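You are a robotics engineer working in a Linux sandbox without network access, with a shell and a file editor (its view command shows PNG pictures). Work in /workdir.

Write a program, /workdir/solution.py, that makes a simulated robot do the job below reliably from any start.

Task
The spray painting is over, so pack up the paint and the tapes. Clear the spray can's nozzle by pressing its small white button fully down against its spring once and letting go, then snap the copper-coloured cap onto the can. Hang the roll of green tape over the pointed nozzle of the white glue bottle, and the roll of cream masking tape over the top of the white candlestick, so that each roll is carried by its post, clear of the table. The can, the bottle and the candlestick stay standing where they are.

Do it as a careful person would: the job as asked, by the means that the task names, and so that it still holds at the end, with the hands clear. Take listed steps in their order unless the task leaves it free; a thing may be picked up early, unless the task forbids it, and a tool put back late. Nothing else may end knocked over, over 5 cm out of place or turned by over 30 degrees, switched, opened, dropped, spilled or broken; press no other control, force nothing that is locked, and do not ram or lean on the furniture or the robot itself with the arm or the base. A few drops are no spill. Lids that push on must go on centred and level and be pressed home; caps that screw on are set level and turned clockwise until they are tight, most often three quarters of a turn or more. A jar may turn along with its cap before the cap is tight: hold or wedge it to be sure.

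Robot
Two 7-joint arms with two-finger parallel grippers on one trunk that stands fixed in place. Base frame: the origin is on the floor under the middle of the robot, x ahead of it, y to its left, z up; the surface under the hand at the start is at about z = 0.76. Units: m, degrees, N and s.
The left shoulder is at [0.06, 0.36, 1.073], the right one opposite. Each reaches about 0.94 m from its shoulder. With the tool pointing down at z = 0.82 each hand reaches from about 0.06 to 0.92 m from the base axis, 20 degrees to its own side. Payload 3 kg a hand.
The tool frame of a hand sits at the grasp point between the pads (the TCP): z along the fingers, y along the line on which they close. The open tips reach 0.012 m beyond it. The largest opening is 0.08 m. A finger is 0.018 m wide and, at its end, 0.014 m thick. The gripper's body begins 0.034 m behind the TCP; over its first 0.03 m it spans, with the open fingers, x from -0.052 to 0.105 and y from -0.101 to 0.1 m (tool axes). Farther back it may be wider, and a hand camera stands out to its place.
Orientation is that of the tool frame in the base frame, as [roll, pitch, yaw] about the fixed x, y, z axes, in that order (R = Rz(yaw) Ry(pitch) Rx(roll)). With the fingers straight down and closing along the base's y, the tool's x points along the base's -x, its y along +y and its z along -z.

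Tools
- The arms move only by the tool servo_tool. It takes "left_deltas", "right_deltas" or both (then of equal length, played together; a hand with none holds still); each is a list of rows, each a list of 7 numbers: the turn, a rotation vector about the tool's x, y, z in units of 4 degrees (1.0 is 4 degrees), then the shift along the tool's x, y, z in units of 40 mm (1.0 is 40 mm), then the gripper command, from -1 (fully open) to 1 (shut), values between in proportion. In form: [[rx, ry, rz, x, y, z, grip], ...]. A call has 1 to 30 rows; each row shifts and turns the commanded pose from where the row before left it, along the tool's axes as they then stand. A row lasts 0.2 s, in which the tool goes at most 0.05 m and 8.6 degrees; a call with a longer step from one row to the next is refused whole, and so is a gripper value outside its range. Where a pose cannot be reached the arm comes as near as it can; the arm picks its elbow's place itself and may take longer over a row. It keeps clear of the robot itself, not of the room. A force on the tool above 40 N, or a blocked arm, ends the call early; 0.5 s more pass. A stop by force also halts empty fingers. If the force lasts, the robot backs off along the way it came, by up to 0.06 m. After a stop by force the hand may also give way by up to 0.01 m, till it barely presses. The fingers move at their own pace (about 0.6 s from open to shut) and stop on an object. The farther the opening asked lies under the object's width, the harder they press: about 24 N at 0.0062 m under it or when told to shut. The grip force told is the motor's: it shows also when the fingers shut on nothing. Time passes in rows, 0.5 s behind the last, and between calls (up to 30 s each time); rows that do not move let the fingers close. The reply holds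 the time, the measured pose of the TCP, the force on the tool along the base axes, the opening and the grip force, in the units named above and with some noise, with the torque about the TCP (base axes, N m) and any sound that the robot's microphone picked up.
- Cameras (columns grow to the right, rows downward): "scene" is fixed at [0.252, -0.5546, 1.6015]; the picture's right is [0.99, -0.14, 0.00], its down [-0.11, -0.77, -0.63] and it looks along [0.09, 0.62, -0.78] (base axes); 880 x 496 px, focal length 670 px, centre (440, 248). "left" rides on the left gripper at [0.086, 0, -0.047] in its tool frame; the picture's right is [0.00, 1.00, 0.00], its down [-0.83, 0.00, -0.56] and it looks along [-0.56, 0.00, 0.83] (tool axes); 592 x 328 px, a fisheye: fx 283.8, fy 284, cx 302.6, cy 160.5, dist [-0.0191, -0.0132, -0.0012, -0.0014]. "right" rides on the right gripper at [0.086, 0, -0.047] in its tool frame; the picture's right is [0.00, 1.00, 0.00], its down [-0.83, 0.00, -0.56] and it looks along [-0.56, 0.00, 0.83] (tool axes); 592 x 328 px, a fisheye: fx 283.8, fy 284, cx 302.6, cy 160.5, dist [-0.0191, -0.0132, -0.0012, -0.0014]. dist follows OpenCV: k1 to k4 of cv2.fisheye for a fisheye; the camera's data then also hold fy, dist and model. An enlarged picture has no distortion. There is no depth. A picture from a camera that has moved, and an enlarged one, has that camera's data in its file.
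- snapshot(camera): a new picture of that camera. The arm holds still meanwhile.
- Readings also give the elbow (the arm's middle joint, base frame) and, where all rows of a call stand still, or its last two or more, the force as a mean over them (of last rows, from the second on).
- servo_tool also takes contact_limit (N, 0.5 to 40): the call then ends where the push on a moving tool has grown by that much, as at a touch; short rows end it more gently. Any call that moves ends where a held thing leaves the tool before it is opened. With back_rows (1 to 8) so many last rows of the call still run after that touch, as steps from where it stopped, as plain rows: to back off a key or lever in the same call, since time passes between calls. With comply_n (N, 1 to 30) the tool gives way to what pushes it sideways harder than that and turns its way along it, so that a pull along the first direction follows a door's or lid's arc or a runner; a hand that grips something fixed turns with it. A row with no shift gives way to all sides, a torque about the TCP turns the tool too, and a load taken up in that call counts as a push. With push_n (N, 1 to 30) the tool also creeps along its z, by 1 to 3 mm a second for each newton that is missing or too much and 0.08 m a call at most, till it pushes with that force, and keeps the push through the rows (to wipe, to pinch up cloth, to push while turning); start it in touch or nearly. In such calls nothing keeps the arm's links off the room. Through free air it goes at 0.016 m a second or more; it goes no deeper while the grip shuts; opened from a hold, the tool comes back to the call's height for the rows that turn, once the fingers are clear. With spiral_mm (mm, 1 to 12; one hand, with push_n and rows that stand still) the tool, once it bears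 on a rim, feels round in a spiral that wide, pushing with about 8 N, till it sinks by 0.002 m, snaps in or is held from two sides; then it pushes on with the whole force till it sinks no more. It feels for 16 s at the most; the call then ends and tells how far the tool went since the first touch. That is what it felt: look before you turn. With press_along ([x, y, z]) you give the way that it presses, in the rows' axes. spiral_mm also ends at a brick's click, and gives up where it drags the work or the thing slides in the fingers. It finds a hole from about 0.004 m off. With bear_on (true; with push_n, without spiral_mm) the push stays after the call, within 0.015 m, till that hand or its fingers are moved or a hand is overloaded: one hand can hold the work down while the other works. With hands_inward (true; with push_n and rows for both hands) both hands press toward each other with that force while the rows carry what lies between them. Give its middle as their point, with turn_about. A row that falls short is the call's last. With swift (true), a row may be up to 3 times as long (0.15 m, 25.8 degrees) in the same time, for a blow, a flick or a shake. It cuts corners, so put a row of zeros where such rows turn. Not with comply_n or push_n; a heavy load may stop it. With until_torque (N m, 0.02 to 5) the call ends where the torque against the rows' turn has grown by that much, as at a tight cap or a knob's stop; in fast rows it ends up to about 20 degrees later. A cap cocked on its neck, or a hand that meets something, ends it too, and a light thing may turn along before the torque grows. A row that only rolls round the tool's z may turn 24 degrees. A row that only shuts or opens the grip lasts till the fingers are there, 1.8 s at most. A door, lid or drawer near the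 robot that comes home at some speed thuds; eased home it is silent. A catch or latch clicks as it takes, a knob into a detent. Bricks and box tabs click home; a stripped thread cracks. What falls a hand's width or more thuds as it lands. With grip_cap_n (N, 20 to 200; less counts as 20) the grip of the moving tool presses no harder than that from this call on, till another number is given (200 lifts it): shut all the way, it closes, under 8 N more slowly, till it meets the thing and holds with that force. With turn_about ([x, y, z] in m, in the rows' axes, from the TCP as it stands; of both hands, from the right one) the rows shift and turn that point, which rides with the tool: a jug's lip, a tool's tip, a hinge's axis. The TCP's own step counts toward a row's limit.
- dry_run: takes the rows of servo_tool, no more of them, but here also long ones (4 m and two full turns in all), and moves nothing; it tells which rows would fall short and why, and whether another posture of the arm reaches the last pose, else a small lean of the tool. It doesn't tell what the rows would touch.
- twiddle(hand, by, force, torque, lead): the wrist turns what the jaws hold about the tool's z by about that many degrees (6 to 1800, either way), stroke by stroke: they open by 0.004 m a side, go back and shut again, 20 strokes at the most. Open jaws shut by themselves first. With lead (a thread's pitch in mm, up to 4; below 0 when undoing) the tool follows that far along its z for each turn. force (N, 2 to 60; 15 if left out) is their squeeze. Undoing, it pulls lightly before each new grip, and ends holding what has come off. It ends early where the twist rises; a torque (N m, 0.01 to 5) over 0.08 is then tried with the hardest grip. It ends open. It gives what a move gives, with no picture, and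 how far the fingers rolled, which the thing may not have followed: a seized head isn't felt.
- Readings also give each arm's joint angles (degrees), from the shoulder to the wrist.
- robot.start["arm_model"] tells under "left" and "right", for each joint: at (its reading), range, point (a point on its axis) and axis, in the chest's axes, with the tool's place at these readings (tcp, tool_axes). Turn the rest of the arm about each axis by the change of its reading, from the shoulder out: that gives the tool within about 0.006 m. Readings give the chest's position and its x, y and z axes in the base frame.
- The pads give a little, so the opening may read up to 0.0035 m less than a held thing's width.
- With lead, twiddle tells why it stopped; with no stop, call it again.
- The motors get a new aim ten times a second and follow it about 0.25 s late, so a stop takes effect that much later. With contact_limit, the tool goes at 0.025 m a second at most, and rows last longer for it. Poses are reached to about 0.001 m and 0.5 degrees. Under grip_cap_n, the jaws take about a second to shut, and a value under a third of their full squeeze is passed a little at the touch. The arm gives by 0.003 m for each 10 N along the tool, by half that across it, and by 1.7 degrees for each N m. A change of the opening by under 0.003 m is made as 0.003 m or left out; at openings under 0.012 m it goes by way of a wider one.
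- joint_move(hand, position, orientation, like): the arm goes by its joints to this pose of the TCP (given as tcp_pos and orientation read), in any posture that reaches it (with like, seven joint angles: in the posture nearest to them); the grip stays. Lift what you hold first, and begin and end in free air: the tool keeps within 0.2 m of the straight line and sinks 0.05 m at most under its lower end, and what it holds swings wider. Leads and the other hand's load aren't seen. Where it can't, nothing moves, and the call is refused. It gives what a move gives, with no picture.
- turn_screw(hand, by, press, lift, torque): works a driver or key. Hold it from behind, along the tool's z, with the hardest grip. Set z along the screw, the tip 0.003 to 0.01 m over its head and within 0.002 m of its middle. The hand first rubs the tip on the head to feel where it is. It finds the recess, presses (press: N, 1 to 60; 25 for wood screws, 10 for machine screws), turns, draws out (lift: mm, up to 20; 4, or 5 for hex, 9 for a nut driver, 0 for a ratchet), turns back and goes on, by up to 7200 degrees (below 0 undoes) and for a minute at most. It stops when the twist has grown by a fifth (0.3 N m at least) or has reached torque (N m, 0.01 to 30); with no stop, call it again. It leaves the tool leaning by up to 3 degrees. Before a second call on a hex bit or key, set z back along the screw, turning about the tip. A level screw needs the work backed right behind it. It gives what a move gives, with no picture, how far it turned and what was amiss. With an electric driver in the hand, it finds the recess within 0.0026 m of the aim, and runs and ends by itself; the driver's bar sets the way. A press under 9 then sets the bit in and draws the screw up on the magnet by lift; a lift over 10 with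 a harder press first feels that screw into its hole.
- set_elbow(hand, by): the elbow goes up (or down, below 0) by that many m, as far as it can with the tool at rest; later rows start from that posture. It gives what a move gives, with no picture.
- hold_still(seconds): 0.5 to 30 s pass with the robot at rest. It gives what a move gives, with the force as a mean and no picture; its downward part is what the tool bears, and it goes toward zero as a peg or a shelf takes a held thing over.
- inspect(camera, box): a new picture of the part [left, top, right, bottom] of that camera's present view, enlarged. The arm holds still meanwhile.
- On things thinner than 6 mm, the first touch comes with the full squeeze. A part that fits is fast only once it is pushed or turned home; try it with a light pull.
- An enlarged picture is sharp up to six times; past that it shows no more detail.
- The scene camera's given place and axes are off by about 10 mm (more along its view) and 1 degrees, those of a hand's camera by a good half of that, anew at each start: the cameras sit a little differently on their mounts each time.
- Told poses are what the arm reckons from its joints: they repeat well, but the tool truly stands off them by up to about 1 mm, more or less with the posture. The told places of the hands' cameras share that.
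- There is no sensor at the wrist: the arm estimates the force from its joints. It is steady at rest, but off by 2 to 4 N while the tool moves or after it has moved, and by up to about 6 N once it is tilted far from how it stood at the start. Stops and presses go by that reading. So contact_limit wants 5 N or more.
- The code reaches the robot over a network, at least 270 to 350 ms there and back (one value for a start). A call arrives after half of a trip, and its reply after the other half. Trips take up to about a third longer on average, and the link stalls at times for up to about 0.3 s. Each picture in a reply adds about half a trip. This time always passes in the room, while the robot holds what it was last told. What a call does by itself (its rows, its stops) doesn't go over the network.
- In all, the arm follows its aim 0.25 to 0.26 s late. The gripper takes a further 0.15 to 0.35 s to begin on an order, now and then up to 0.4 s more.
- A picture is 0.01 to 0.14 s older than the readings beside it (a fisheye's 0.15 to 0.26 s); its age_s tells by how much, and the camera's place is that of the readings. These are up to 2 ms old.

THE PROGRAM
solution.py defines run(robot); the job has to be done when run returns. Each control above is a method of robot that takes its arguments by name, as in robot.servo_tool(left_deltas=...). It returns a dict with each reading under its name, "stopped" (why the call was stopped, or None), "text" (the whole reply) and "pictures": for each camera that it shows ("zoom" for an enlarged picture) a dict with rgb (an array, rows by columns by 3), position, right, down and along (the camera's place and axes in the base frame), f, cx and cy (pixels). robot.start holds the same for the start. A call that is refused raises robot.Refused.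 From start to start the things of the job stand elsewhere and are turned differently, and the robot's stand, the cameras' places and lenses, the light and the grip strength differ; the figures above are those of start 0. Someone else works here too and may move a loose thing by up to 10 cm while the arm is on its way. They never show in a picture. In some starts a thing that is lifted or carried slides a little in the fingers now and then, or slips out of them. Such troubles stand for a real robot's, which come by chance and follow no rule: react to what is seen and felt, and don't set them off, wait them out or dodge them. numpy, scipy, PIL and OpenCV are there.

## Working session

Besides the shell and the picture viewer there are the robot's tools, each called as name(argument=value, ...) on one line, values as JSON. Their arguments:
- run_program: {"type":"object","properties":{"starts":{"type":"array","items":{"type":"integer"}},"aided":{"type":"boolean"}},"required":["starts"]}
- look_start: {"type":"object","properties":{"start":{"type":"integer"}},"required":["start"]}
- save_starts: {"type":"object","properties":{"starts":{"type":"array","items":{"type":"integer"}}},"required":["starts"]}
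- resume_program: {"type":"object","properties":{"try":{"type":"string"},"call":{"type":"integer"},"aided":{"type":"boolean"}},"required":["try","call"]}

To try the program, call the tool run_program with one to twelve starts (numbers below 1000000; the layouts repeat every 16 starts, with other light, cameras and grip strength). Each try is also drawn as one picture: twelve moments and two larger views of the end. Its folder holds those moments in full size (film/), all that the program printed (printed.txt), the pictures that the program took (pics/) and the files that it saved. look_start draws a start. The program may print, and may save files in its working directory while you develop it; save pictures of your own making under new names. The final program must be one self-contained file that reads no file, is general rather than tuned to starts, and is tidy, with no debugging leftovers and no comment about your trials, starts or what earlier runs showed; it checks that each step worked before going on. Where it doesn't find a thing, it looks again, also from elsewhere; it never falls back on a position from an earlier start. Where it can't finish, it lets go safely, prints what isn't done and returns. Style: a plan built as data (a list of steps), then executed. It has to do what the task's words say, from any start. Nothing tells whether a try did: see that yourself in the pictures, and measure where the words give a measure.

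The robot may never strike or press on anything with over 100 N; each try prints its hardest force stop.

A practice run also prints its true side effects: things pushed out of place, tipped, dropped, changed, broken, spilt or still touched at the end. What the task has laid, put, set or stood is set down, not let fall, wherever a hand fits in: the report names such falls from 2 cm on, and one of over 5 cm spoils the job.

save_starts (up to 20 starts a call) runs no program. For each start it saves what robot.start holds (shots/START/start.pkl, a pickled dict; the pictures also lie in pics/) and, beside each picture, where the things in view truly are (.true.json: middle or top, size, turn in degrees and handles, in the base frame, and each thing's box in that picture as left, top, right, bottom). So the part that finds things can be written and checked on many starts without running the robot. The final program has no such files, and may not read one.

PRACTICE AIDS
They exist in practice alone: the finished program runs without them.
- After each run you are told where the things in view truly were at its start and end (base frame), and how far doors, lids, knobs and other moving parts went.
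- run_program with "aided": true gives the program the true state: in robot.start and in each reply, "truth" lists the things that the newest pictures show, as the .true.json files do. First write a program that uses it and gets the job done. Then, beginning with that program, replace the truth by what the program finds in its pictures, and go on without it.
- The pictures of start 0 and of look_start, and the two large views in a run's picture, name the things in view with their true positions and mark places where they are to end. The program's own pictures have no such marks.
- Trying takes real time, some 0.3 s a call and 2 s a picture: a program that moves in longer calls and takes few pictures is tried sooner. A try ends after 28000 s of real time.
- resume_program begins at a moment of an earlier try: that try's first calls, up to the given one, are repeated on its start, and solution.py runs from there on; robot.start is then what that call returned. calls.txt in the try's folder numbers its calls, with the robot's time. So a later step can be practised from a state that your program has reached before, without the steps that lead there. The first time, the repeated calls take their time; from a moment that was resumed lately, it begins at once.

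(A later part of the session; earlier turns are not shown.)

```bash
    def pixels(self, points):
        return (self.slopes(points) * self.focal + self.centre).astype(np.float32)

    def frames(self, points):
        pixels = self.pixels(points)
        return ((pixels > 2) & (pixels < np.array(self.rgb.shape[1::-1]) - 3)).all(axis=-1)

    def shows(self, points):
        return self.frames(points) & in_field(self.camera.local(points), self.loaded)

    def sample(self, image, points):
        """The image's values at a two-dimensional array of points."""
        return cv2.remap(image, self.pixels(points), None, cv2.INTER_LINEAR)

    @cached_property
    def log(self):
        return np.log(self.rgb.astype(np.float32) + 8)

    @cached_property
    def colours(self):
        """For each named colour a map of how well the pixels match it."""
        table = table_grid(0.008, TABLE)[20:60, 20:-20]
        smooth = cv2.GaussianBlur(self.log, (0, 0), 1)
        r, g, b = np.moveaxis(smooth - np.median(self.sample(smooth, table)[self.shows(table)], axis=0), -1, 0)
        tone = np.dstack([g, r - g, g - b])
        return {name: np.exp(-(((tone - middle) / spread) ** 2).sum(axis=2)).astype(np.float32)
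                for name, (middle, spread) in COLOURS.items()}

    def edge_field(self, blur, point):
        """Gradients as doubled angles, scaled by the local contrast; blur is a length at the point."""
        sigma = round(max(0.9, blur * self.focal / np.linalg.norm(point - self.camera.p)) * 3) / 3
        if sigma not in self.edge_fields:
            smooth = cv2.GaussianBlur(self.log, (0, 0), sigma)
            gx, gy = (cv2.Sobel(smooth, -1, *order) * sigma / 8 for order in ((1, 0), (0, 1)))
            contrast = cv2.GaussianBlur((gx * gx + gy * gy).sum(axis=2), (0, 0), 2 * sigma) + 0.009 ** 2
            doubled = np.dstack([(gx * gx - gy * gy).sum(axis=2), (2 * gx * gy).sum(axis=2)])
            self.edge_fields[sigma] = doubled / (2.5 * contrast[..., None])
        return self.edge_fields[sigma]


def match_table(views, reach):
    """Marks of the table's grain that two views share, as (view, slopes, other view, slopes)."""
    step, patch = 0.001, 16
    grid, margin = table_grid(step, TABLE), patch + reach
    maps = []
    for view in views:
        sigma = 0.5 * view.focal * step / (view.camera.p[2] - TABLE)
        grey = view.sample(cv2.GaussianBlur(view.log.mean(axis=2), (0, 0), sigma), grid)
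        grain = np.clip(cv2.GaussianBlur(grey, (0, 0), 1.2) - cv2.GaussianBlur(grey, (0, 0), 5), -0.06, 0.06)
        usable = cv2.erode(view.shows(grid).astype(np.uint8), np.ones((2 * margin + 3,) * 2, np.uint8), borderValue=0)
        maps.append((view, grain, usable))
    matches = []
    for (view, grain, usable), (other, other_grain, other_usable) in itertools.combinations(maps, 2):
        corners = cv2.goodFeaturesToTrack(grain, 200, 0.01, patch, mask=usable & other_usable, blockSize=9)
        here, there = [], []
        for col, row in [] if corners is None else corners[:, 0].astype(int):
            likeness = cv2.matchTemplate(other_grain[row - margin:row + margin + 1, col - margin:col + margin + 1],
                                         grain[row - patch:row + patch + 1, col - patch:col + patch + 1],
                                         cv2.TM_CCOEFF_NORMED)
            i, j = np.unravel_index(likeness.argmax(), likeness.shape)
            if likeness[i, j] > 0.75 and 0 < min(i, j) and max(i, j) < 2 * reach:
                vertex = [(a - c) / (2 * (a - 2 * b + c) - 1e-9) for a, b, c in (likeness[i - 1:i + 2, j], likeness[i, j - 1:j + 2])]
                here.append(grid[row, col])
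                there.append(grid[row, col] + step * np.r_[np.add((i, j), vertex) - reach, 0])
        if here:
            matches.append((view, view.slopes(np.array(here)), other, other.slopes(np.array(there))))
    return matches


def calibrate(views):
    """The shift and turn of the camera on its mount that make the views agree on the table's grain."""
    def misfit(error):
        for view in views:
            view.correct(error)
        return np.concatenate([(other.slopes(view.on_table(here)) - there).ravel()
                               for view, here, other, there in matches] + [0.1 * error])

    mount_error = np.zeros(6)
    for reach in (24, 5):
        matches = match_table(views, reach)
        for scale in (0.007, 0.0015):
            mount_error = least_squares(misfit, mount_error, loss="cauchy", f_scale=scale, x_scale=0.01).x
        agreeing = (abs(misfit(mount_error)) < 0.003).sum()
    if agreeing < 200:
        raise OutOfRange("the hand camera's views do not agree")
    return mount_error


def colour_match(thing, views, middles):
    """How well the colours around a two-dimensional array of points fit the thing having its middle there."""
    total = 0
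    for colour, radius, height, weight in thing.probes:
        match = seen = 0
        for offset, view in itertools.product(thing.point(radius, height, np.arange(12) * np.pi / 6), views):
            shown = view.shows(middles + offset)
            match = match + shown * view.sample(view.colours[colour], middles + offset)
            seen = seen + shown
        total = total + weight * match / np.maximum(seen, 18)
    return total


def likely_spots(thing, views):
    """The few places on the table whose colours fit the thing best."""
    grid = table_grid(0.006, TABLE + thing.half)
    match = colour_match(thing, views, grid)
    peaks = (match == maximum_filter(match, 7)) & (match > MIN_COLOUR)
    return list(grid[peaks][np.argsort(-match[peaks])[:3]])


class EdgeModel:
    """The edges that a thing near a given pose shows in some views. Screens are (thing, pose) in the way."""

    def __init__(self, thing, pose, views, screens, blur):
        self.parts = []
        for view in views:
            points, neighbours = thing.edges(pose.local(view.camera.p))
            placed = pose.carry(points)
            seen = view.frames(placed)
            for screen, place in screens:
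                seen &= ~screen.hides(place.local(placed), place.local(view.camera.p))
            if seen.any():
                run = (view.slopes(pose.carry(neighbours)) - view.slopes(placed))[seen]
                doubled = 2 * np.arctan2(run[:, 1], run[:, 0])
                field = view.edge_field(blur, pose.p + UP * thing.half)
                self.parts.append((view, field, points[seen], -np.c_[np.cos(doubled), np.sin(doubled)]))
        self.count = sum(len(points) for _, _, points, _ in self.parts)

    def match(self, pose, shifts=np.zeros((1, 3))):
        """For each shift of the pose, how well the pictures' edges follow the model's (about 0 to 1)."""
        total = np.zeros(len(shifts))
        for view, field, points, normals in self.parts:
            total += (view.sample(field, pose.carry(points) + shifts[:, None]) * normals).sum(axis=(1, 2))
        return total / (self.count + 15)


def fit(thing, views, guesses, reach, freedom, screens=(), blur=0.0004):
    """(edge match, pose) of the thing near the best guess. It moves by x, y, z and two tilts: freedom of them."""
    coarse = max(reach / 14, blur)
    steps = np.arange(-14, 15) * coarse
    shifts = np.array([(x, y, 0) for x in steps for y in steps if np.hypot(x, y) <= reach])
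    free = list(range(freedom)) + [5] * bool(thing.facets)

    def slide(pose):
        match = EdgeModel(thing, pose, views, screens, coarse).match(pose, shifts)
        return match.max(), pose.shifted(shifts[match.argmax()])

    def polish(pose, scale):
        def moved(x):
            change = np.zeros(6)
            change[free] = x * scale
            return Pose(pose.p + change[:3], pose.R @ Rotation.from_rotvec(change[3:] / thing.radius).as_matrix())

        model = EdgeModel(thing, pose, views, screens, scale)
        simplex = np.vstack([np.zeros(len(free)), np.eye(len(free))])
        result = minimize(lambda x: -model.match(moved(x))[0], simplex[0], method="Nelder-Mead",
                          options=dict(initial_simplex=simplex, xatol=0.05, fatol=0.001))
        return -result.fun, moved(result.x)

    rough = sorted(map(slide, guesses), key=lambda found: -found[0])[:3]
    return max((polish(polish(pose, max(coarse, 2 * blur))[1], blur) for _, pose in rough), key=lambda found: found[0])


def right_way_up(thing, pose, views):
    """The pose or its flip: a cup's axis points away from its mouth, and a roll's points upward."""
    flipped = pose.turned("x", 180)
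    if not thing.cupped:
        return pose if pose.axis[2] > 0 else flipped
    return min((pose, flipped), key=lambda choice: hollowness(thing, choice, views))


def hollowness(thing, pose, views):
    """Above 0 if the thing's upper end looks like a mouth, which is darker and more streaked than a lid."""
    face = pose.carry(thing.point(np.arange(2, 17, 1.0)[:, None], 2000 * thing.half, np.arange(48) * np.pi / 24))
    evidence = 0
    for view in views:
        sight = view.camera.p - face[0, 0]
        facing = pose.axis @ sight / np.linalg.norm(sight)
        if facing > 0.2 and view.frames(face).all():
            grey = view.sample(cv2.GaussianBlur(view.log.mean(axis=2), (0, 0), 1.5), face)
            evidence += facing * np.log(abs(np.diff(grey, axis=0)).mean() / 0.03)
    return evidence


# ---------------------------------------------------------------- the arms

# Balls (x, y, z, radius) in the tool's frame that enclose the open hand, its camera and the wrist.
HAND = np.array([(0, y, z, r) for y in (-0.085, -0.045, 0, 0.045, 0.085) for z, r in ((-0.053, 0.021), (-0.08, 0.027), (-0.11, 0.027))]
                + [(0, side * y, z, 0.014) for side in (-1, 1) for y, z in ((0.047, 0), (0.052, -0.022))]
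                + [(-0.04, 0, -0.063, 0.028), (0.09, 0, -0.067, 0.025), (0.055, 0, -0.08, 0.015), (0, 0, -0.135, 0.052),
                   (0, 0.05, -0.135, 0.045), (0, -0.05, -0.135, 0.045), (0, 0, -0.19, 0.052), (0, 0, -0.25, 0.05)])
# The corners of fingertips, body and camera that come nearest to the table.
HAND_CORNERS = np.array([(0.009, 0, 0.012), (-0.009, 0, 0.012), (-0.052, 0, -0.045), (0.098, 0, -0.05)])


class Chain:
    """An arm's kinematics, to judge a route before it is taken."""

    def __init__(self, start, name):
        model, chest = start["arm_model"][name], np.array(start["chest position"])
        self.zero = np.radians(model["at"])
        self.low, self.high = np.radians(model["range"]).T
        self.points = np.array(model["point"]) + chest
        self.axes = np.array(model["axis"]) / np.linalg.norm(model["axis"], axis=1, keepdims=True)
        self.tool = Pose(np.array(model["tcp"]) + chest, np.array(model["tool_axes"]).T)

    def forward(self, joints):
        """The tool's pose, and a point and the direction of each joint's axis."""
        link, points, axes = upright(np.zeros(3)), [], []
        turns = Rotation.from_rotvec(self.axes * (joints - self.zero)[:, None]).as_matrix()
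        for R, point, axis in zip(turns, self.points, self.axes):
            points.append(link.carry(point))
            axes.append(link.R @ axis)
            link = link @ Pose(point - R @ point, R)
        return link @ self.tool, np.array(points), np.array(axes)

    def follow(self, goal, joints):
        """The joint angles nearest to the given ones that reach the goal, or None."""
        for _ in range(25):
            pose, points, axes = self.forward(joints)
            error = np.r_[goal.p - pose.p, 0.3 * Rotation.from_matrix(goal.R @ pose.R.T).as_rotvec()]
            if np.linalg.norm(error) < 0.001:
                return joints
            jacobian = np.vstack([np.cross(axes, pose.p - points).T, 0.3 * axes.T])
            change = jacobian.T @ np.linalg.solve(jacobian @ jacobian.T + 1e-4 * np.eye(6), error)
            joints = joints + change * min(1, 0.25 / abs(change).max())
        return None

    def margin(self, joints):
        return np.degrees(np.minimum(joints - self.low, self.high - joints)).min()

    def balls(self, joints):
        """Balls that enclose the hand and the forearm."""
        pose, points, axes = self.forward(joints)
        elbow, wrist = points[3], points[5]
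        forearm = [(*(wrist + (elbow - wrist) * share + axes[5] * aside), 0.055)
                   for share in (0, 0.2, 0.4, 0.7) for aside in (-0.07, 0, 0.07)]
        return np.vstack([np.c_[pose.carry(HAND[:, :3]), HAND[:, 3]], forearm])


class Arm:
    """One arm with its hand and its camera."""

    def __init__(self, robot, name):
        self.robot, self.name, self.side = robot, name, 1 if name == "left" else -1
        self.reply = robot.start
        self.chain = Chain(robot.start, name)
        self.lens = robot.start["pictures"][name]
        self.mount = self.pose.inverse() @ camera_pose(self.lens)
        self.mount_error = None
        self.opening = OPEN
        self.load = None        # the thing in the hand
        self.grip = None        # its pose in the tool's frame
        self.heard = ""

    def reading(self, key):
        return np.array(self.reply[f"{self.name}_{key}"])

    @property
    def pose(self):
        return Pose(self.reading("tcp_pos"), turn("xyz", self.reading("orientation")))

    @property
    def aim(self):
        pose = self.pose
        yaw = self.side * np.degrees(np.arctan2(-pose.R[0, 1], pose.R[1, 1]))
        return np.r_[pose.p, self.side * ((yaw + 150) % 360 - 150), np.degrees(np.arctan2(pose.R[2, 0], -pose.R[2, 2]))]

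    @property
    def yaws(self):
        return self.side * np.arange(-90, 151, 15.0)

    def mirrored(self, aim):
        return np.multiply(aim, (1, self.side, 1, self.side, 1))

    def holds(self, thing):
        return abs(self.reading("grip_width") - 2 * thing.radius + 0.001) < 0.005 and self.reading("gripper_force") > 8

    def play(self, poses, **options):
        """Take the tool through the poses. Tells whether the motion was stopped."""
        rows = []
        for before, after in zip([self.pose] + poses, poses):
            change = before.inverse() @ after
            row = np.r_[Rotation.from_matrix(change.R).as_rotvec(degrees=True) / 4, change.p / 0.04, 1 - 2 * self.opening / OPEN]
            rows.append(row.tolist())
        for first in range(0, len(rows), 30):
            self.reply = self.robot.servo_tool(**{f"{self.name}_deltas": rows[first:first + 30]}, **options)
            self.heard += "".join(line for line in self.reply["text"].splitlines() if line.startswith("heard"))
            if self.load and not self.holds(self.load):
                lost, self.load = self.load, None
                raise Setback(f"the {lost.name} is no longer in the fingers")
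            if self.reply["stopped"]:
                return True
        return False

    def move(self, *route, strict=True):
        """Go through free air along the aims of a route."""
        aims = [aim for start, end in zip((self.aim,) + route, route)
                for aim in aims_between(start, end, 0.03 if self.load else 0.04, 7)]
        if self.play([tool(aim) for aim in aims]):
            raise Setback("the arm was stopped on its way")
        miss = self.aim - route[-1]
        if strict and (np.linalg.norm(miss[:3]) > 0.006 or abs(miss[3:]).max() > 3):
            raise Setback("the arm fell short of its aim")

    def lower(self, aim):
        """Go slowly to the aim. Tells whether a touch ended the motion."""
        return self.play([tool(a) for a in aims_between(self.aim, aim, 0.004, 2)], contact_limit=TOUCH)

    def rise(self):
        if self.aim[2] < TRAVEL - 0.01:
            self.move(at_height(self.aim, TRAVEL), strict=False)

    def set_opening(self, opening):
        self.opening, self.load = opening, None
        self.play([self.pose], grip_cap_n=40)

    def press(self, force, depth):
        """Push straight down until the hand bears the force, then ease off. Tells whether it came to bear it."""
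        start, idle = self.pose.p, self.reading("contact_force")[2]
        asked, felt, stopped = np.zeros(3), 0, False
        while felt < force and start[2] - self.pose.p[2] < depth and asked[2] > -0.04 and not stopped:
            shift = -UP * np.clip((force + 1 - felt) / 3000, 0.001, 0.005) + 0.7 * FLAT * (start - self.pose.p) * (felt > 5)
            stopped = self.play([self.pose.shifted(shift * share) for share in (1 / 3, 2 / 3, 1)])
            asked += shift
            felt = self.reading("contact_force")[2] - idle
        if not stopped:
            slack = self.pose.p - start - asked
            self.play([self.pose.shifted(slack * share) for share in (1 / 3, 2 / 3, 1)])
        return felt >= force or stopped

    def look(self, point=None, reach=0.055):
        """A view of all that the camera sees, or of what lies within reach of a point."""
        focal, centre = self.lens["f"], np.array([self.lens["cx"], self.lens["cy"]])
        middle, half = centre - (0, 0.11 * focal), 0.6 * focal
        if point is not None:
            x, y, z = sight = (self.pose @ self.mount).local(point)
            off_axis = np.hypot(x, y) + 1e-9
            middle = centre + focal * np.arctan2(off_axis, z) * np.array([x, y]) / off_axis
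            half = focal * np.arctan(reach / np.linalg.norm(sight))
        size = np.array(self.lens["rgb"].shape[1::-1])
        box = np.r_[np.clip(middle - half, 0, size - 30), np.clip(middle + half, 30, size)].astype(int)
        picture = self.robot.inspect(camera=self.name, box=box.tolist())["pictures"]["zoom"]
        return View(picture, np.zeros(6) if self.mount_error is None else self.mount_error, self.load is not None)


# ---------------------------------------------------------------- the job

@dataclass(frozen=True)
class Step:
    text: str
    action: Callable
    post: Thing
    thing: Thing = None     # what goes onto the post
    seat: float = 0         # the height of its middle over the table when it is in place
    play: float = 0         # how much higher than that it may come to rest
    tilts: tuple = ()       # the hand tilts with which it can be put there, the best first
    yaw: float = 0          # the best yaw for the left hand
    force: float = 0        # the push that takes it home


def level_tilt(grip):
    """The hand tilt at which a thing held with that grip stands upright."""
    return np.degrees(np.arctan2(grip.axis[0], -grip.axis[2]))


def resting_tilt(level):
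    """(quarter turns from upright, hand tilt) for putting down a thing that stands upright at that tilt."""
    low, high = TILT_RANGE
    for quarters in (0, 1, -1, 2, -2):
        if low - 10 <= level - 90 * quarters <= high + 10:
            return abs(quarters), np.clip(level - 90 * quarters, low, high)
    return 2, 0


def suits(step, level):
    return min(step.tilts) - 4 <= level <= max(step.tilts) + 4


def gap(balls, cylinders):
    """The least distance between any ball and any upright cylinder."""
    x, y, radius, top = np.reshape(cylinders, (-1, 4)).T[..., None]
    aside = np.maximum(np.hypot(balls[:, 0] - x, balls[:, 1] - y) - radius, 0)
    return np.min(np.hypot(aside, np.maximum(balls[:, 2] - top, 0)) - balls[:, 3], initial=1)


class Job:
    def __init__(self, robot):
        self.robot = robot
        self.left, self.right = Arm(robot, "left"), Arm(robot, "right")
        self.arm = None         # the arm at work; the other one is parked
        self.views = []         # its latest survey of the table, while that is trusted
        self.seen = set()       # the things found in that survey
        self.where = {}         # the latest pose of each thing
        self.homes = {}         # where each loose thing was first seen
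        self.pressed = set()    # the things that have been pressed home

    # ---- finding things

    def use(self, arm):
        if arm is not self.arm:
            self.park(self.left if arm is self.right else self.right)
            self.arm, self.views = arm, []

    def park(self, arm):
        arm.rise()
        arm.move(arm.mirrored(PARK), strict=False)

    def nearest_first(self, lookouts):
        ends = [np.linalg.norm((aim - self.arm.aim) * (1, 1, 1, 0.005, 0.005)) for aim in (lookouts[0], lookouts[-1])]
        return lookouts if ends[0] <= ends[1] else lookouts[::-1]

    def survey(self):
        """Look over the table from all lookouts and note where the things stand."""
        arm, views = self.arm, []
        arm.rise()
        for aim in self.nearest_first([arm.mirrored(aim) for aim in LOOKOUTS]):
            arm.move(aim, strict=False)
            views.append(arm.look())
        if arm.mount_error is None:
            arm.mount_error = calibrate(views)
        self.views, self.seen = views, set()
        for thing in POSTS + LOOSE:
            guesses = [pose for spot in likely_spots(thing, views) for pose in thing.standing(spot)]
            if thing in POSTS and thing in self.where:
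                guesses.append(self.where[thing])
            if guesses and thing is not arm.load:
                match, pose = fit(thing, views, guesses, 0.016, 2, blur=0.0008)
                if match > MIN_EDGES:
                    self.seen.add(thing)
                    self.where[thing] = pose
                    if thing in LOOSE:
                        self.homes.setdefault(thing, pose.p)

    def find_post(self, post):
        if not self.views:
            self.survey()
        if post not in self.seen:
            raise OutOfRange(f"the {post.name} is not in sight")

    def seat(self, step, above=0.0):
        return self.where[step.post].p * FLAT + UP * (TABLE + step.seat + above)

    def perches(self, step):
        """Poses that the thing may have on its post, from its seat to the post's top."""
        rise = 2 * step.post.half + step.thing.half - step.seat
        return [upright(self.seat(step, above)) for above in np.arange(0, rise + 0.004, 0.006)]

    def find_loose(self, step):
        """Find the step's thing wherever and however it lies, on the table or on its post."""
        thing = step.thing
        choices = [thing.fallen(spot) for spot in likely_spots(thing, self.views)]
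        perches = self.perches(step)
        if colour_match(thing, self.views, np.array([[pose.p for pose in perches]])).max() > MIN_COLOUR:
            choices.append(perches)
        fits = [fit(thing, self.views, guesses, 0.02, 5, self.screens(step), 0.0008) for guesses in choices]
        match, pose = max(fits, key=lambda found: found[0], default=(0, None))
        if match < 0.8 * MIN_EDGES or not self.examine(step, [pose] + thing.fallen(pose.p)):
            raise OutOfRange(f"the {thing.name} is not in sight")

    def screens(self, step):
        return [(step.post, self.where[step.post])]

    def examine(self, step, guesses):
        """Measure the step's thing in enlarged views from three sides. Tells whether it is there."""
        arm, spot = self.arm, guesses[0].p
        posts = [(post, self.where[post]) for post in POSTS if post in self.where]
        rim = spot + step.thing.point(1000 * step.thing.radius, 2000 * step.thing.half, np.arange(8) * np.pi / 4)

        def openness(aim):
            camera = tool(aim) @ arm.mount
            hidden = [post.hides(pose.local(rim), pose.local(camera.p)) for post, pose in posts]
            return np.mean(in_field(camera.local(rim)) & ~np.any(hidden, axis=0))

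        def merit(aims):
            sights = [(tool(aim) @ arm.mount).p - spot for aim in aims]
            spread = np.std([sight / np.linalg.norm(sight) for sight in sights], axis=0).sum()
            return spread + sum(map(openness, aims))

        views = []
        arm.rise()
        for aim in self.nearest_first(max(itertools.combinations(map(arm.mirrored, LOOKOUTS), 3), key=merit)):
            arm.move(aim, strict=False)
            views.append(arm.look(spot, 0.06))
        match, pose = fit(step.thing, views, guesses, 0.012, 5, posts, 0.0005)
        if match > MIN_EDGES:
            self.where[step.thing] = right_way_up(step.thing, pose, views)
        return match > MIN_EDGES

    def glance(self, thing, freedom=2, reach=0.012):
        """Measure a thing anew from where the hand is. Tells whether it is still about where it was."""
        arm, pose = self.arm, self.where[thing]
        screens = [(arm.load, arm.pose @ arm.grip)] if arm.load else []
        view = arm.look(pose.p + UP * max(thing.half - 0.02, 0))
        match, pose = fit(thing, [view], [pose], reach, freedom, screens)
        if match > MIN_EDGES:
            self.where[thing] = pose
        return match > MIN_EDGES

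    def measure_grip(self):
        """Measure how the load sits in the fingers."""
        arm = self.arm
        held = arm.pose @ arm.grip
        pitches = [Rotation.from_rotvec(arm.pose.R[:, 1] * angle, degrees=True).as_matrix() for angle in range(-21, 22, 7)]
        guesses = [Pose(held.p - UP * sag, pitch @ held.R) for sag in (-0.004, 0, 0.004, 0.008) for pitch in pitches]
        match, pose = fit(arm.load, [arm.look(held.p)], guesses, 0.01, 5)
        if match < MIN_EDGES:
            raise Setback(f"the {arm.load.name} does not sit in the fingers as it should")
        arm.grip = arm.pose.inverse() @ pose

    # ---- choosing routes

    def best_route(self, options, apart_from, room=0.03):
        """The best of the options (cost, route) that the arm can follow clear of all things but those named."""
        cylinders = [cylinder for thing, pose in self.where.items() if thing not in apart_from
                     for cylinder in thing.cylinders(pose)]
        best_cost, best = np.inf, None
        for cost, route in sorted(options, key=lambda option: option[0]):
            if cost < best_cost:
                cost += self.route_cost(route, cylinders, room)
                if cost < best_cost:
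                    best_cost, best = cost, route
        if best is None:
            raise OutOfRange(f"the {self.arm.name} arm has no clear way")
        return best

    def route_cost(self, route, cylinders, room):
        """0 for a route far from joint limits, things and the unknown surroundings; infinite if it is blocked."""
        arm, cost = self.arm, 0
        joints = np.radians(arm.reading("joint angles"))
        middle = np.mean([self.where[post].p for post in POSTS if post in self.where], axis=0) - (0.08, 0, 0)
        for start, end in zip([arm.aim] + route, route):
            for aim in aims_between(start, end, 0.04, 15):
                joints = arm.chain.follow(tool(aim), joints)
                if joints is None:
                    return np.inf
                balls = arm.chain.balls(joints)
                if arm.load:
                    rim = (tool(aim) @ arm.grip).carry(arm.load.point(1000 * arm.load.radius, np.array([[0], [2000 * arm.load.half]]), np.arange(12) * np.pi / 6))
                    balls = np.vstack([balls, np.c_[rim.reshape(-1, 3), np.zeros(24)]])
                margin, clearance = arm.chain.margin(joints), gap(balls, cylinders)
                if margin < 2 or clearance < 0.002:
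                    return np.inf
                low = balls[balls[:, 2] - balls[:, 3] < TABLE + 0.16]
                stray = np.linalg.norm((low[:, :2] - middle[:2]) / (0.3, 0.55), axis=1).max(initial=0)
                cost = max(cost, 1 - margin / 15, 1 - clearance / room, 2 * (stray - 1))
        return cost

    def yaw_cost(self, step, yaw):
        return 0.002 * abs(self.arm.side * yaw - step.yaw)

    def holding_at(self, middle, yaw, tilt):
        """The aim that brings the middle of the load to a point."""
        return np.r_[middle - tool((0, 0, 0, yaw, tilt)).carry(self.arm.grip.p), yaw, tilt]

    # ---- handling things

    def grasp_aim(self, thing, yaw, tilt):
        """The aim that puts the pads on the thing's middle, or as near to it as the table allows."""
        middle = self.where[thing].p
        lowest = TABLE + 0.003 - tool((0, 0, 0, yaw, tilt)).carry(HAND_CORNERS)[:, 2].min()
        above = max(0.006, lowest - middle[2])
        return np.r_[middle + UP * above - ahead(yaw) * 0.55 * above * np.tan(np.radians(tilt)), yaw, tilt]

    def grasp_options(self, step):
        """Grasps across the thing's diameter; those cost more after which it has to be put down and taken anew."""
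        thing, pose = step.thing, self.where[step.thing]
        yaws = self.arm.yaws
        if 8 < pose.lean < 172:
            square = np.degrees(np.arctan2(pose.axis[1], pose.axis[0])) + np.arange(-360, 361, 180)
            yaws = np.r_[yaws, square[(square > yaws.min() - 15) & (square < yaws.max() + 15)]]
        for yaw, tilt in itertools.product(yaws, {*step.tilts, *TILT_RANGE, 0, 28}):
            aim = self.grasp_aim(thing, yaw, tilt)
            for way in (pose,) if thing.cupped else (pose, pose.turned("x", 180)):
                grip = tool(aim).inverse() @ way
                level = level_tilt(grip)
                cost = abs(level - step.tilts[0]) / 100 if suits(step, level) else 1.5 * (1 + resting_tilt(level)[0])
                if abs(grip.axis[1]) < 0.2:
                    yield cost + 2 * abs(grip.axis[1]) + self.yaw_cost(step, yaw), [at_height(aim, TRAVEL), aim]

    def pick(self, step):
        arm, thing = self.arm, step.thing
        over, aim = self.best_route(self.grasp_options(step), [thing])
        arm.set_opening(min(OPEN, 2 * thing.radius + 0.026))
        arm.move(over, at_height(aim, aim[2] + 0.065))
        if not self.glance(thing):
            raise Setback(f"the {thing.name} is no longer where it was seen")
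        aim = self.grasp_aim(thing, *aim[3:])
        arm.move(at_height(aim, aim[2] + 0.04))
        if arm.lower(aim) and arm.aim[2] > aim[2] + 0.003:
            raise Setback(f"the fingers met something above the {thing.name}")
        pose = self.where[thing]
        if not self.glance(thing, 3, 0.006):
            raise Setback(f"the {thing.name} is not between the fingers")
        arm.set_opening(0)
        if not arm.holds(thing):
            raise Setback(f"the fingers did not get hold of the {thing.name}")
        grips = [arm.pose.inverse() @ way for way in ((pose,) if thing.cupped else (pose, pose.turned("x", 180)))]
        grip = min(grips, key=lambda grip: abs(level_tilt(grip) - np.mean(TILT_RANGE)))
        arm.load, arm.grip = thing, Pose(grip.p * (1, 0, 1), grip.R)

    def release(self):
        arm = self.arm
        self.where[arm.load] = arm.pose @ arm.grip
        arm.set_opening(min(OPEN, 2 * arm.load.radius + 0.026))
        arm.move(drawn_back(arm.aim), strict=False)
        arm.rise()

    def put_down(self):
        """Set the load on a free spot of the table, as near to upright as the hand can turn it."""
        arm, thing = self.arm, self.arm.load
        _, tilt = resting_tilt(level_tilt(arm.grip))
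        depth = thing.depth((tool((0, 0, 0, 0, tilt)) @ arm.grip).lean)
        here, options = arm.aim, []
        for spot, yaw, height in itertools.product([self.where[thing].p, *self.homes.values()], [here[3], *arm.yaws], (TABLE + 0.07, TRAVEL)):
            aim = self.holding_at(spot * FLAT + UP * (TABLE + depth - 0.004), yaw, tilt)
            cost = np.linalg.norm(aim[:2] - here[:2]) + 0.001 * abs(yaw - here[3]) + height - TABLE
            options.append((cost, [at_height(here, max(height, here[2])), at_height(aim, height), aim, drawn_back(aim)]))
        lifted, over, aim, _ = self.best_route(options, [thing], room=0.05)
        arm.move(lifted, over, at_height(aim, aim[2] + 0.025))
        arm.lower(aim)
        self.release()

    def peek_aim(self, step, yaw, tilt):
        """The aim over the post from which the camera sees its top through the load's hole or past its rim."""
        arm, post = self.arm, self.where[step.post]
        top = post.p + UP * step.post.half
        aim = self.holding_at(top + UP * (HOVER + step.thing.half), yaw, tilt)
        camera = tool(aim) @ arm.mount
        window = tool(aim).carry(arm.grip.p) - camera.R[:, 1] * (0.045 if step.thing.cupped else 0)
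        sight = window - camera.p
        seen = camera.p + sight * (top[2] - 0.012 - camera.p[2]) / sight[2]
        return aim + np.r_[(top - seen) * FLAT, 0, 0]

    def carry_to_post(self, step):
        """Carry the load, no higher than needed, to where the camera sees both it and the post."""
        arm = self.arm
        tilt = np.clip(level_tilt(arm.grip), min(step.tilts), max(step.tilts))
        here, options = arm.aim, []
        for yaw in arm.yaws:
            peek, seated = self.peek_aim(step, yaw, tilt), self.holding_at(self.seat(step), yaw, tilt)
            for height in (peek[2], TRAVEL):
                options.append((self.yaw_cost(step, yaw) + height - peek[2],
                                [at_height(here, height), at_height(peek, height), peek,
                                 at_height(seated, peek[2]), seated, drawn_back(seated)]))
        arm.move(*self.best_route(options, [step.thing, step.post])[:3])

    def lower_onto_post(self, step):
        """Bring the load down over the post. Tells whether it came down to its seat."""
        arm = self.arm
        yaw, tilt = arm.aim[3], np.clip(level_tilt(arm.grip), min(step.tilts), max(step.tilts))
        seated = self.holding_at(self.seat(step), yaw, tilt)
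        start = arm.aim[2]
        arm.move(at_height(seated, start))
        arm.move(at_height(seated, start - HOVER + 0.006))
        touched = arm.lower(at_height(seated, seated[2] + 0.012)) or arm.lower(at_height(seated, seated[2] - 0.004))
        if touched and arm.aim[2] > seated[2] + step.play:
            arm.move(at_height(arm.aim, start))
            return False
        return True

    def deliver(self, step):
        """Put the load onto its post, or down on the table if it is not held in a way that allows that."""
        arm = self.arm
        for _ in range(4):
            if not suits(step, level_tilt(arm.grip)):
                break
            self.carry_to_post(step)
            self.measure_grip()
            if not self.glance(step.post, 3):
                self.views = []
                self.find_post(step.post)
            elif suits(step, level_tilt(arm.grip)) and self.lower_onto_post(step):
                arm.heard = ""
                if step.force and arm.press(step.force, 0.01) and "snap" in arm.heard:
                    self.pressed.add(step.thing)
                self.release()
                return
        raise Setback(f"the {step.thing.name} has to be taken anew")

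    def press_top(self, step, thing, force):
        """Press on the top of a thing with the closed fingertips, and let go."""
        arm = self.arm

        def touching(yaw, above):
            return np.r_[self.where[thing].p + UP * (thing.half + FINGERTIP + above), yaw, 0]

        routes = [(self.yaw_cost(step, yaw), [at_height(touching(yaw, 0), TRAVEL), touching(yaw, 0)]) for yaw in arm.yaws]
        over, _ = self.best_route(routes, [thing, step.post])
        arm.set_opening(0)
        arm.move(over)
        if not self.glance(thing, 3):
            raise Setback(f"the {thing.name} is no longer where it was seen")
        arm.move(touching(over[3], 0.03))
        if arm.lower(touching(over[3], 0.004)):
            raise Setback(f"the fingers met something above the {thing.name}")
        arm.heard = ""
        bottomed = arm.press(force, 0.013)
        if bottomed or "click" in arm.heard:
            self.pressed.add(thing)
        arm.rise()
        arm.set_opening(OPEN)
        if thing not in self.pressed:
            raise Setback(f"the fingers missed the top of the {thing.name}")

    def on_post(self, step):
        """Whether the thing, as last measured, is in place on its post."""
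        pose = self.where[step.thing]
        offset = pose.p - self.seat(step)
        if step.thing.cupped:
            return np.hypot(*offset[:2]) < 0.005 and abs(offset[2]) < 0.006 and pose.lean < 10
        over_post = pose.p[2] < TABLE + 2 * step.post.half - 0.005
        return np.hypot(*offset[:2]) < 0.014 and offset[2] > -0.012 and over_post and pose.lean < 40

    # ---- the actions of the plan

    def press_button(self, step):
        self.find_post(step.post)
        if step.post not in self.pressed:
            self.press_top(step, step.post, step.force)

    def put_on(self, step):
        self.find_post(step.post)
        self.find_loose(step)
        if not self.on_post(step):
            self.pick(step)
            self.deliver(step)
            if not (self.examine(step, self.perches(step)) and self.on_post(step)):
                raise Setback(f"the {step.thing.name} is not on the {step.post.name}")
        if step.force and step.thing not in self.pressed:
            self.press_top(step, step.thing, step.force + 6)

    # ---- carrying out a step

    def let_go(self):
        """Leave the hand empty, open and clear of everything."""
        arm = self.arm
        for act in (lambda: arm.load and self.put_down(), lambda: arm.load or arm.set_opening(OPEN), arm.rise):
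            try:
                act()
            except (Setback, self.robot.Refused) as trouble:
                print(f"  while letting go: {trouble}")

    def perform(self, step):
        """Try the step until it is done. Tells whether it is."""
        arm = self.left if step.post in self.where and self.where[step.post].p[1] > 0 and step.post is not CAN else self.right
        for _ in range(ATTEMPTS):
            try:
                self.use(arm)
                step.action(self, step)
                return True
            except (Setback, self.robot.Refused) as trouble:
                print(f"{step.text}: {trouble}")
                self.let_go()
                self.views = []
                if isinstance(trouble, OutOfRange):
                    arm = self.left if arm is self.right else self.right
        return False


PLAN = [
    Step("press the spray can's button", Job.press_button, CAN, force=29),
    Step("snap the cap onto the can", Job.put_on, CAN, CAP, seat=0.175, play=0.005, tilts=(0, -8, 20, 45, 56), force=24),
    Step("hang the green tape on the glue bottle", Job.put_on, BOTTLE, GREEN_ROLL, seat=0.130, play=0.009, tilts=(45, 35, 55), yaw=75),
    Step("hang the masking tape on the candlestick", Job.put_on, CANDLESTICK, CREAM_ROLL, seat=0.0375, play=0.009, tilts=(55, 52), yaw=75),
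]


def run(robot):
    job = Job(robot)
    undone = list(itertools.dropwhile(job.perform, PLAN))
    job.park(job.arm)
    for step in undone:
        print(f"Not done: {step.text}")
    if not undone:
        print("All done.")
EOF
cat > dev/hooks.py <<'EOF'


# ======== development harness (not part of the final program) ========
import pickle as _pk, contextlib as _cl, traceback as _tb, time as _time
_LOG=[]; _T={}; _S={'t':0}
_NAMES={'spray can':'copper spray can','glue bottle':'glue bottle','candlestick':'white candlestick','copper cap':'spray can cap','green tape':'insulating tape','masking tape':'masking tape'}
np.set_printoptions(precision=1,suppress=True,linewidth=200)
def _caller(n=2):
    import sys
    f=sys._getframe(n); names=[]
    while f and len(names)<2:
        c=f.f_code.co_name
        if not c.startswith(('_','<')) and c not in('look','play'): names.append(c)
        f=f.f_back
    return '/'.join(names[::-1])
class _Spy:
    def __init__(s,r): s._r=r
    def __getattr__(s,k): return getattr(s._r,k)
    def inspect(s,**k):
        r=s._r.inspect(**k); _T.clear()
        for t in r.get('truth',[]): _T[t['name']]=t
        _LOG.append(dict(tag='%d '%len(_LOG)+_caller(),hand=k['camera'],pic=r['pictures']['zoom'],truth=r.get('truth',[]),box=k['box'],fits=[]))
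        return r
    def servo_tool(s,**k):
        r=s._r.servo_tool(**k); h='left' if 'left_deltas' in k else 'right'; _S['t']=r['t']; _S['n']=_S.get('n',0)+1
        heard=[l for l in r['text'].splitlines() if l.startswith('heard')]
        c=_caller()
        if r['stopped'] or heard or 'press' in c.split('/')[-1] or 'lower' in c or 'set_opening' in c:
            print('   %.1f %s %s'%(r['t'],h[0],c),r[h+'_tcp_pos'],'F',r[h+'_contact_force'],'w',r[h+'_grip_width'],r[h+'_gripper_force'],(r['stopped'] or '')[:75],*heard)
        return r
_fit=fit
def fit(thing,views,guesses,reach,freedom,screens=(),blur=0.0004):
    t0=_time.process_time(); m,p=_fit(thing,views,guesses,reach,freedom,screens,blur)
    t=_T.get(_NAMES[thing.name]); s=''
    if t: s='err %s tilt %s'%((p.p-np.array([*t['centre'][:2],np.mean(t['foot_top_z'])]))*1000,t.get('tilt'))
    print('  %.0f #%d %s %s: %.2f at %s lean %.0f %s (%.1fs)'%(_S['t'],len(_LOG)-1,_caller(),thing.name,m,p.p*1000,p.lean,s,_time.process_time()-t0))
    for v in views:
        for e in _LOG:
            if e['pic']['rgb'] is v.rgb: e['fits'].append((thing.name,p.p,p.R,m)); e['camera']=(v.camera.p,v.camera.R)
    return m,p
_cal=calibrate
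def calibrate(views):
    e=_cal(views); print('  calibrate',e[:3]*1000,np.round(np.degrees(e[3:]),2).tolist()); return e
_hol=hollowness
def hollowness(*a):
    h=_hol(*a); print('   hollow %.2f axis %s'%(h,a[1].axis)); return h
_br=Job.best_route
def _best_route(self,*a,**k):
    t0=_time.process_time(); a=(list(a[0]),)+a[1:]; r=_br(self,*a,**k)
    cyl=[c for t,p in self.where.items() if t not in a[1] for c in t.cylinders(p)]
    print('  route',_caller(),self.arm.name,'yaw %.0f tilt %.0f z %.3f'%(r[-1][3],r[-1][4],r[0][2]),'cost %.2f+%.2f'%([c for c,x in a[0] if x is r][0],self.route_cost(r,cyl,k.get('room',.03))),'q',np.round(self.arm.reading('joint angles')),'(%.1fs)'%(_time.process_time()-t0)); return r
Job.best_route=_best_route
_run=run
def run(robot):
    import sys; out=sys.stdout
    class Tee:
        def write(s,x):
            f.write(x)
            if x.strip() and not x.startswith(' ') and s.new: out.write(x+'\n')
            s.new=x.endswith('\n')
        def flush(s): pass
        new=True
    try:
        with open('dbg.txt','w') as f, _cl.redirect_stdout(Tee()):
            try: _run(_Spy(robot))
            except Exception: print(_tb.format_exc())
    finally: _pk.dump(_LOG,open('log.pkl','wb'))
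EOF
cat dev/main.py dev/hooks.py > solution.py; python3 -c "
import sys; sys.path.insert(0,'dev')
import main, kin, numpy as np
print(abs(main.tool((0,0,0,30,40)).R-kin.ori(30,40)).max(), main.ahead(30))"; wc dev/main.py; df -h /workdir | tail -1; du -sh runs
```

```text
1.1102230246251565e-16 [-0.8660254 -0.5       -0.       ]
 1052  6034 50499 dev/main.py
/dev/vda        252G  2.6G   79G   4% /
1.2G	runs
```

run_program(starts=[16,18], aided=true)

```text
start 16: the program ran to its end; ended at 253 s after 137 calls; force stops 0; side effects: none; picture: runs/009_start16/film.png
truly, at the start (base frame, m): spray button middle [0.442, -0.065, 0.934], slid to -0.0 (shut 0.0, open 0.003); copper spray can middle [0.442, -0.065, 0.842], turned -153.0 degrees; insulating tape middle [0.238, -0.181, 0.769], turned -76.0 degrees; glue bottle middle [0.48, -0.273, 0.847], turned -68.0 degrees; masking tape middle [0.355, 0.218, 0.772], turned 37.0 degrees; white candlestick middle [0.487, 0.112, 0.813], turned 58.0 degrees; lid middle [0.86, -0.22, 0.839], turned -90.0 degrees; glaze pot middle [0.73, -0.35, 0.778], turned -90.0 degrees; sponge middle [0.57, -0.41, 0.776]; gem middle [0.632, 0.243, 0.767], turned -83.0 degrees; teaspoon middle [0.72, -0.21, 0.767], turned -10.0 degrees; gem middle [0.633, 0.29, 0.767], turned -126.0 degrees; glue stick middle [0.616, 0.185, 0.764], turned -85.0 degrees; gem middle [0.676, 0.244, 0.767], turned -85.0 degrees; gem tray middle [0.655, 0.29, 0.766], turned -90.0 degrees; glue stick middle [0.621, 0.152, 0.764], turned -95.0 degrees
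truly, at the end (base frame, m): spray button middle [0.44, -0.065, 0.934], slid to -0.0 (shut 0.0, open 0.003); copper spray can middle [0.44, -0.065, 0.842], turned -153.0 degrees; insulating tape middle [0.48, -0.273, 0.89], turned -151.0 degrees; glue bottle middle [0.48, -0.273, 0.847], turned -68.0 degrees; masking tape middle [0.488, 0.111, 0.798], turned 58.0 degrees; white candlestick middle [0.488, 0.112, 0.813], turned 58.0 degrees; cake stand middle [0.564, 0.671, 0.875], turned -90.0 degrees; sponge middle [0.57, -0.41, 0.776]; bead trim middle [0.496, 0.553, 0.772]; spray can cap middle [0.44, -0.065, 0.935], turned -90.0 degrees; gem middle [0.629, 0.336, 0.767], turned -168.0 degrees
truly, parts that move: spray button slides from 0 (shut) to 3 (open) mm: -0 at the start, -0 to 3 on the way, -0 at the end
All done.

start 18: the program ran to its end; ended at 346 s after 194 calls; force stops 0; side effects: none; picture: runs/009_start18/film.png
truly, at the start (base frame, m): spray button middle [0.487, -0.054, 0.934], slid to -0.0 (shut 0.0, open 0.003); copper spray can middle [0.487, -0.054, 0.842], turned -161.0 degrees; insulating tape middle [0.346, -0.277, 0.769], turned -73.0 degrees; glue bottle middle [0.528, -0.187, 0.847], turned -56.0 degrees; masking tape middle [0.412, 0.102, 0.772], turned 78.0 degrees; white candlestick middle [0.524, 0.084, 0.813], turned -85.0 degrees
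truly, at the end (base frame, m): spray button middle [0.489, -0.055, 0.934], slid to -0.0 (shut 0.0, open 0.003); copper spray can middle [0.489, -0.055, 0.842], turned -161.0 degrees; insulating tape middle [0.527, -0.186, 0.89], turned -91.0 degrees; glue bottle middle [0.528, -0.187, 0.847], turned -56.0 degrees; masking tape middle [0.524, 0.083, 0.798], turned 32.0 degrees; white candlestick middle [0.524, 0.084, 0.813], turned -85.0 degrees; cake stand middle [0.614, 0.621, 0.875], turned -90.0 degrees; bead trim middle [0.546, 0.503, 0.772]; sponge middle [0.62, -0.46, 0.776]; spray can cap middle [0.489, -0.055, 0.935], turned -90.0 degrees
truly, parts that move: spray button slides from 0 (shut) to 3 (open) mm: -0 at the start, -0 to 3 on the way, -0 at the end
hang the green tape on the glue bottle: the green tape is no longer in the fingers
hang the green tape on the glue bottle: the green tape is not between the fingers
All done.
```

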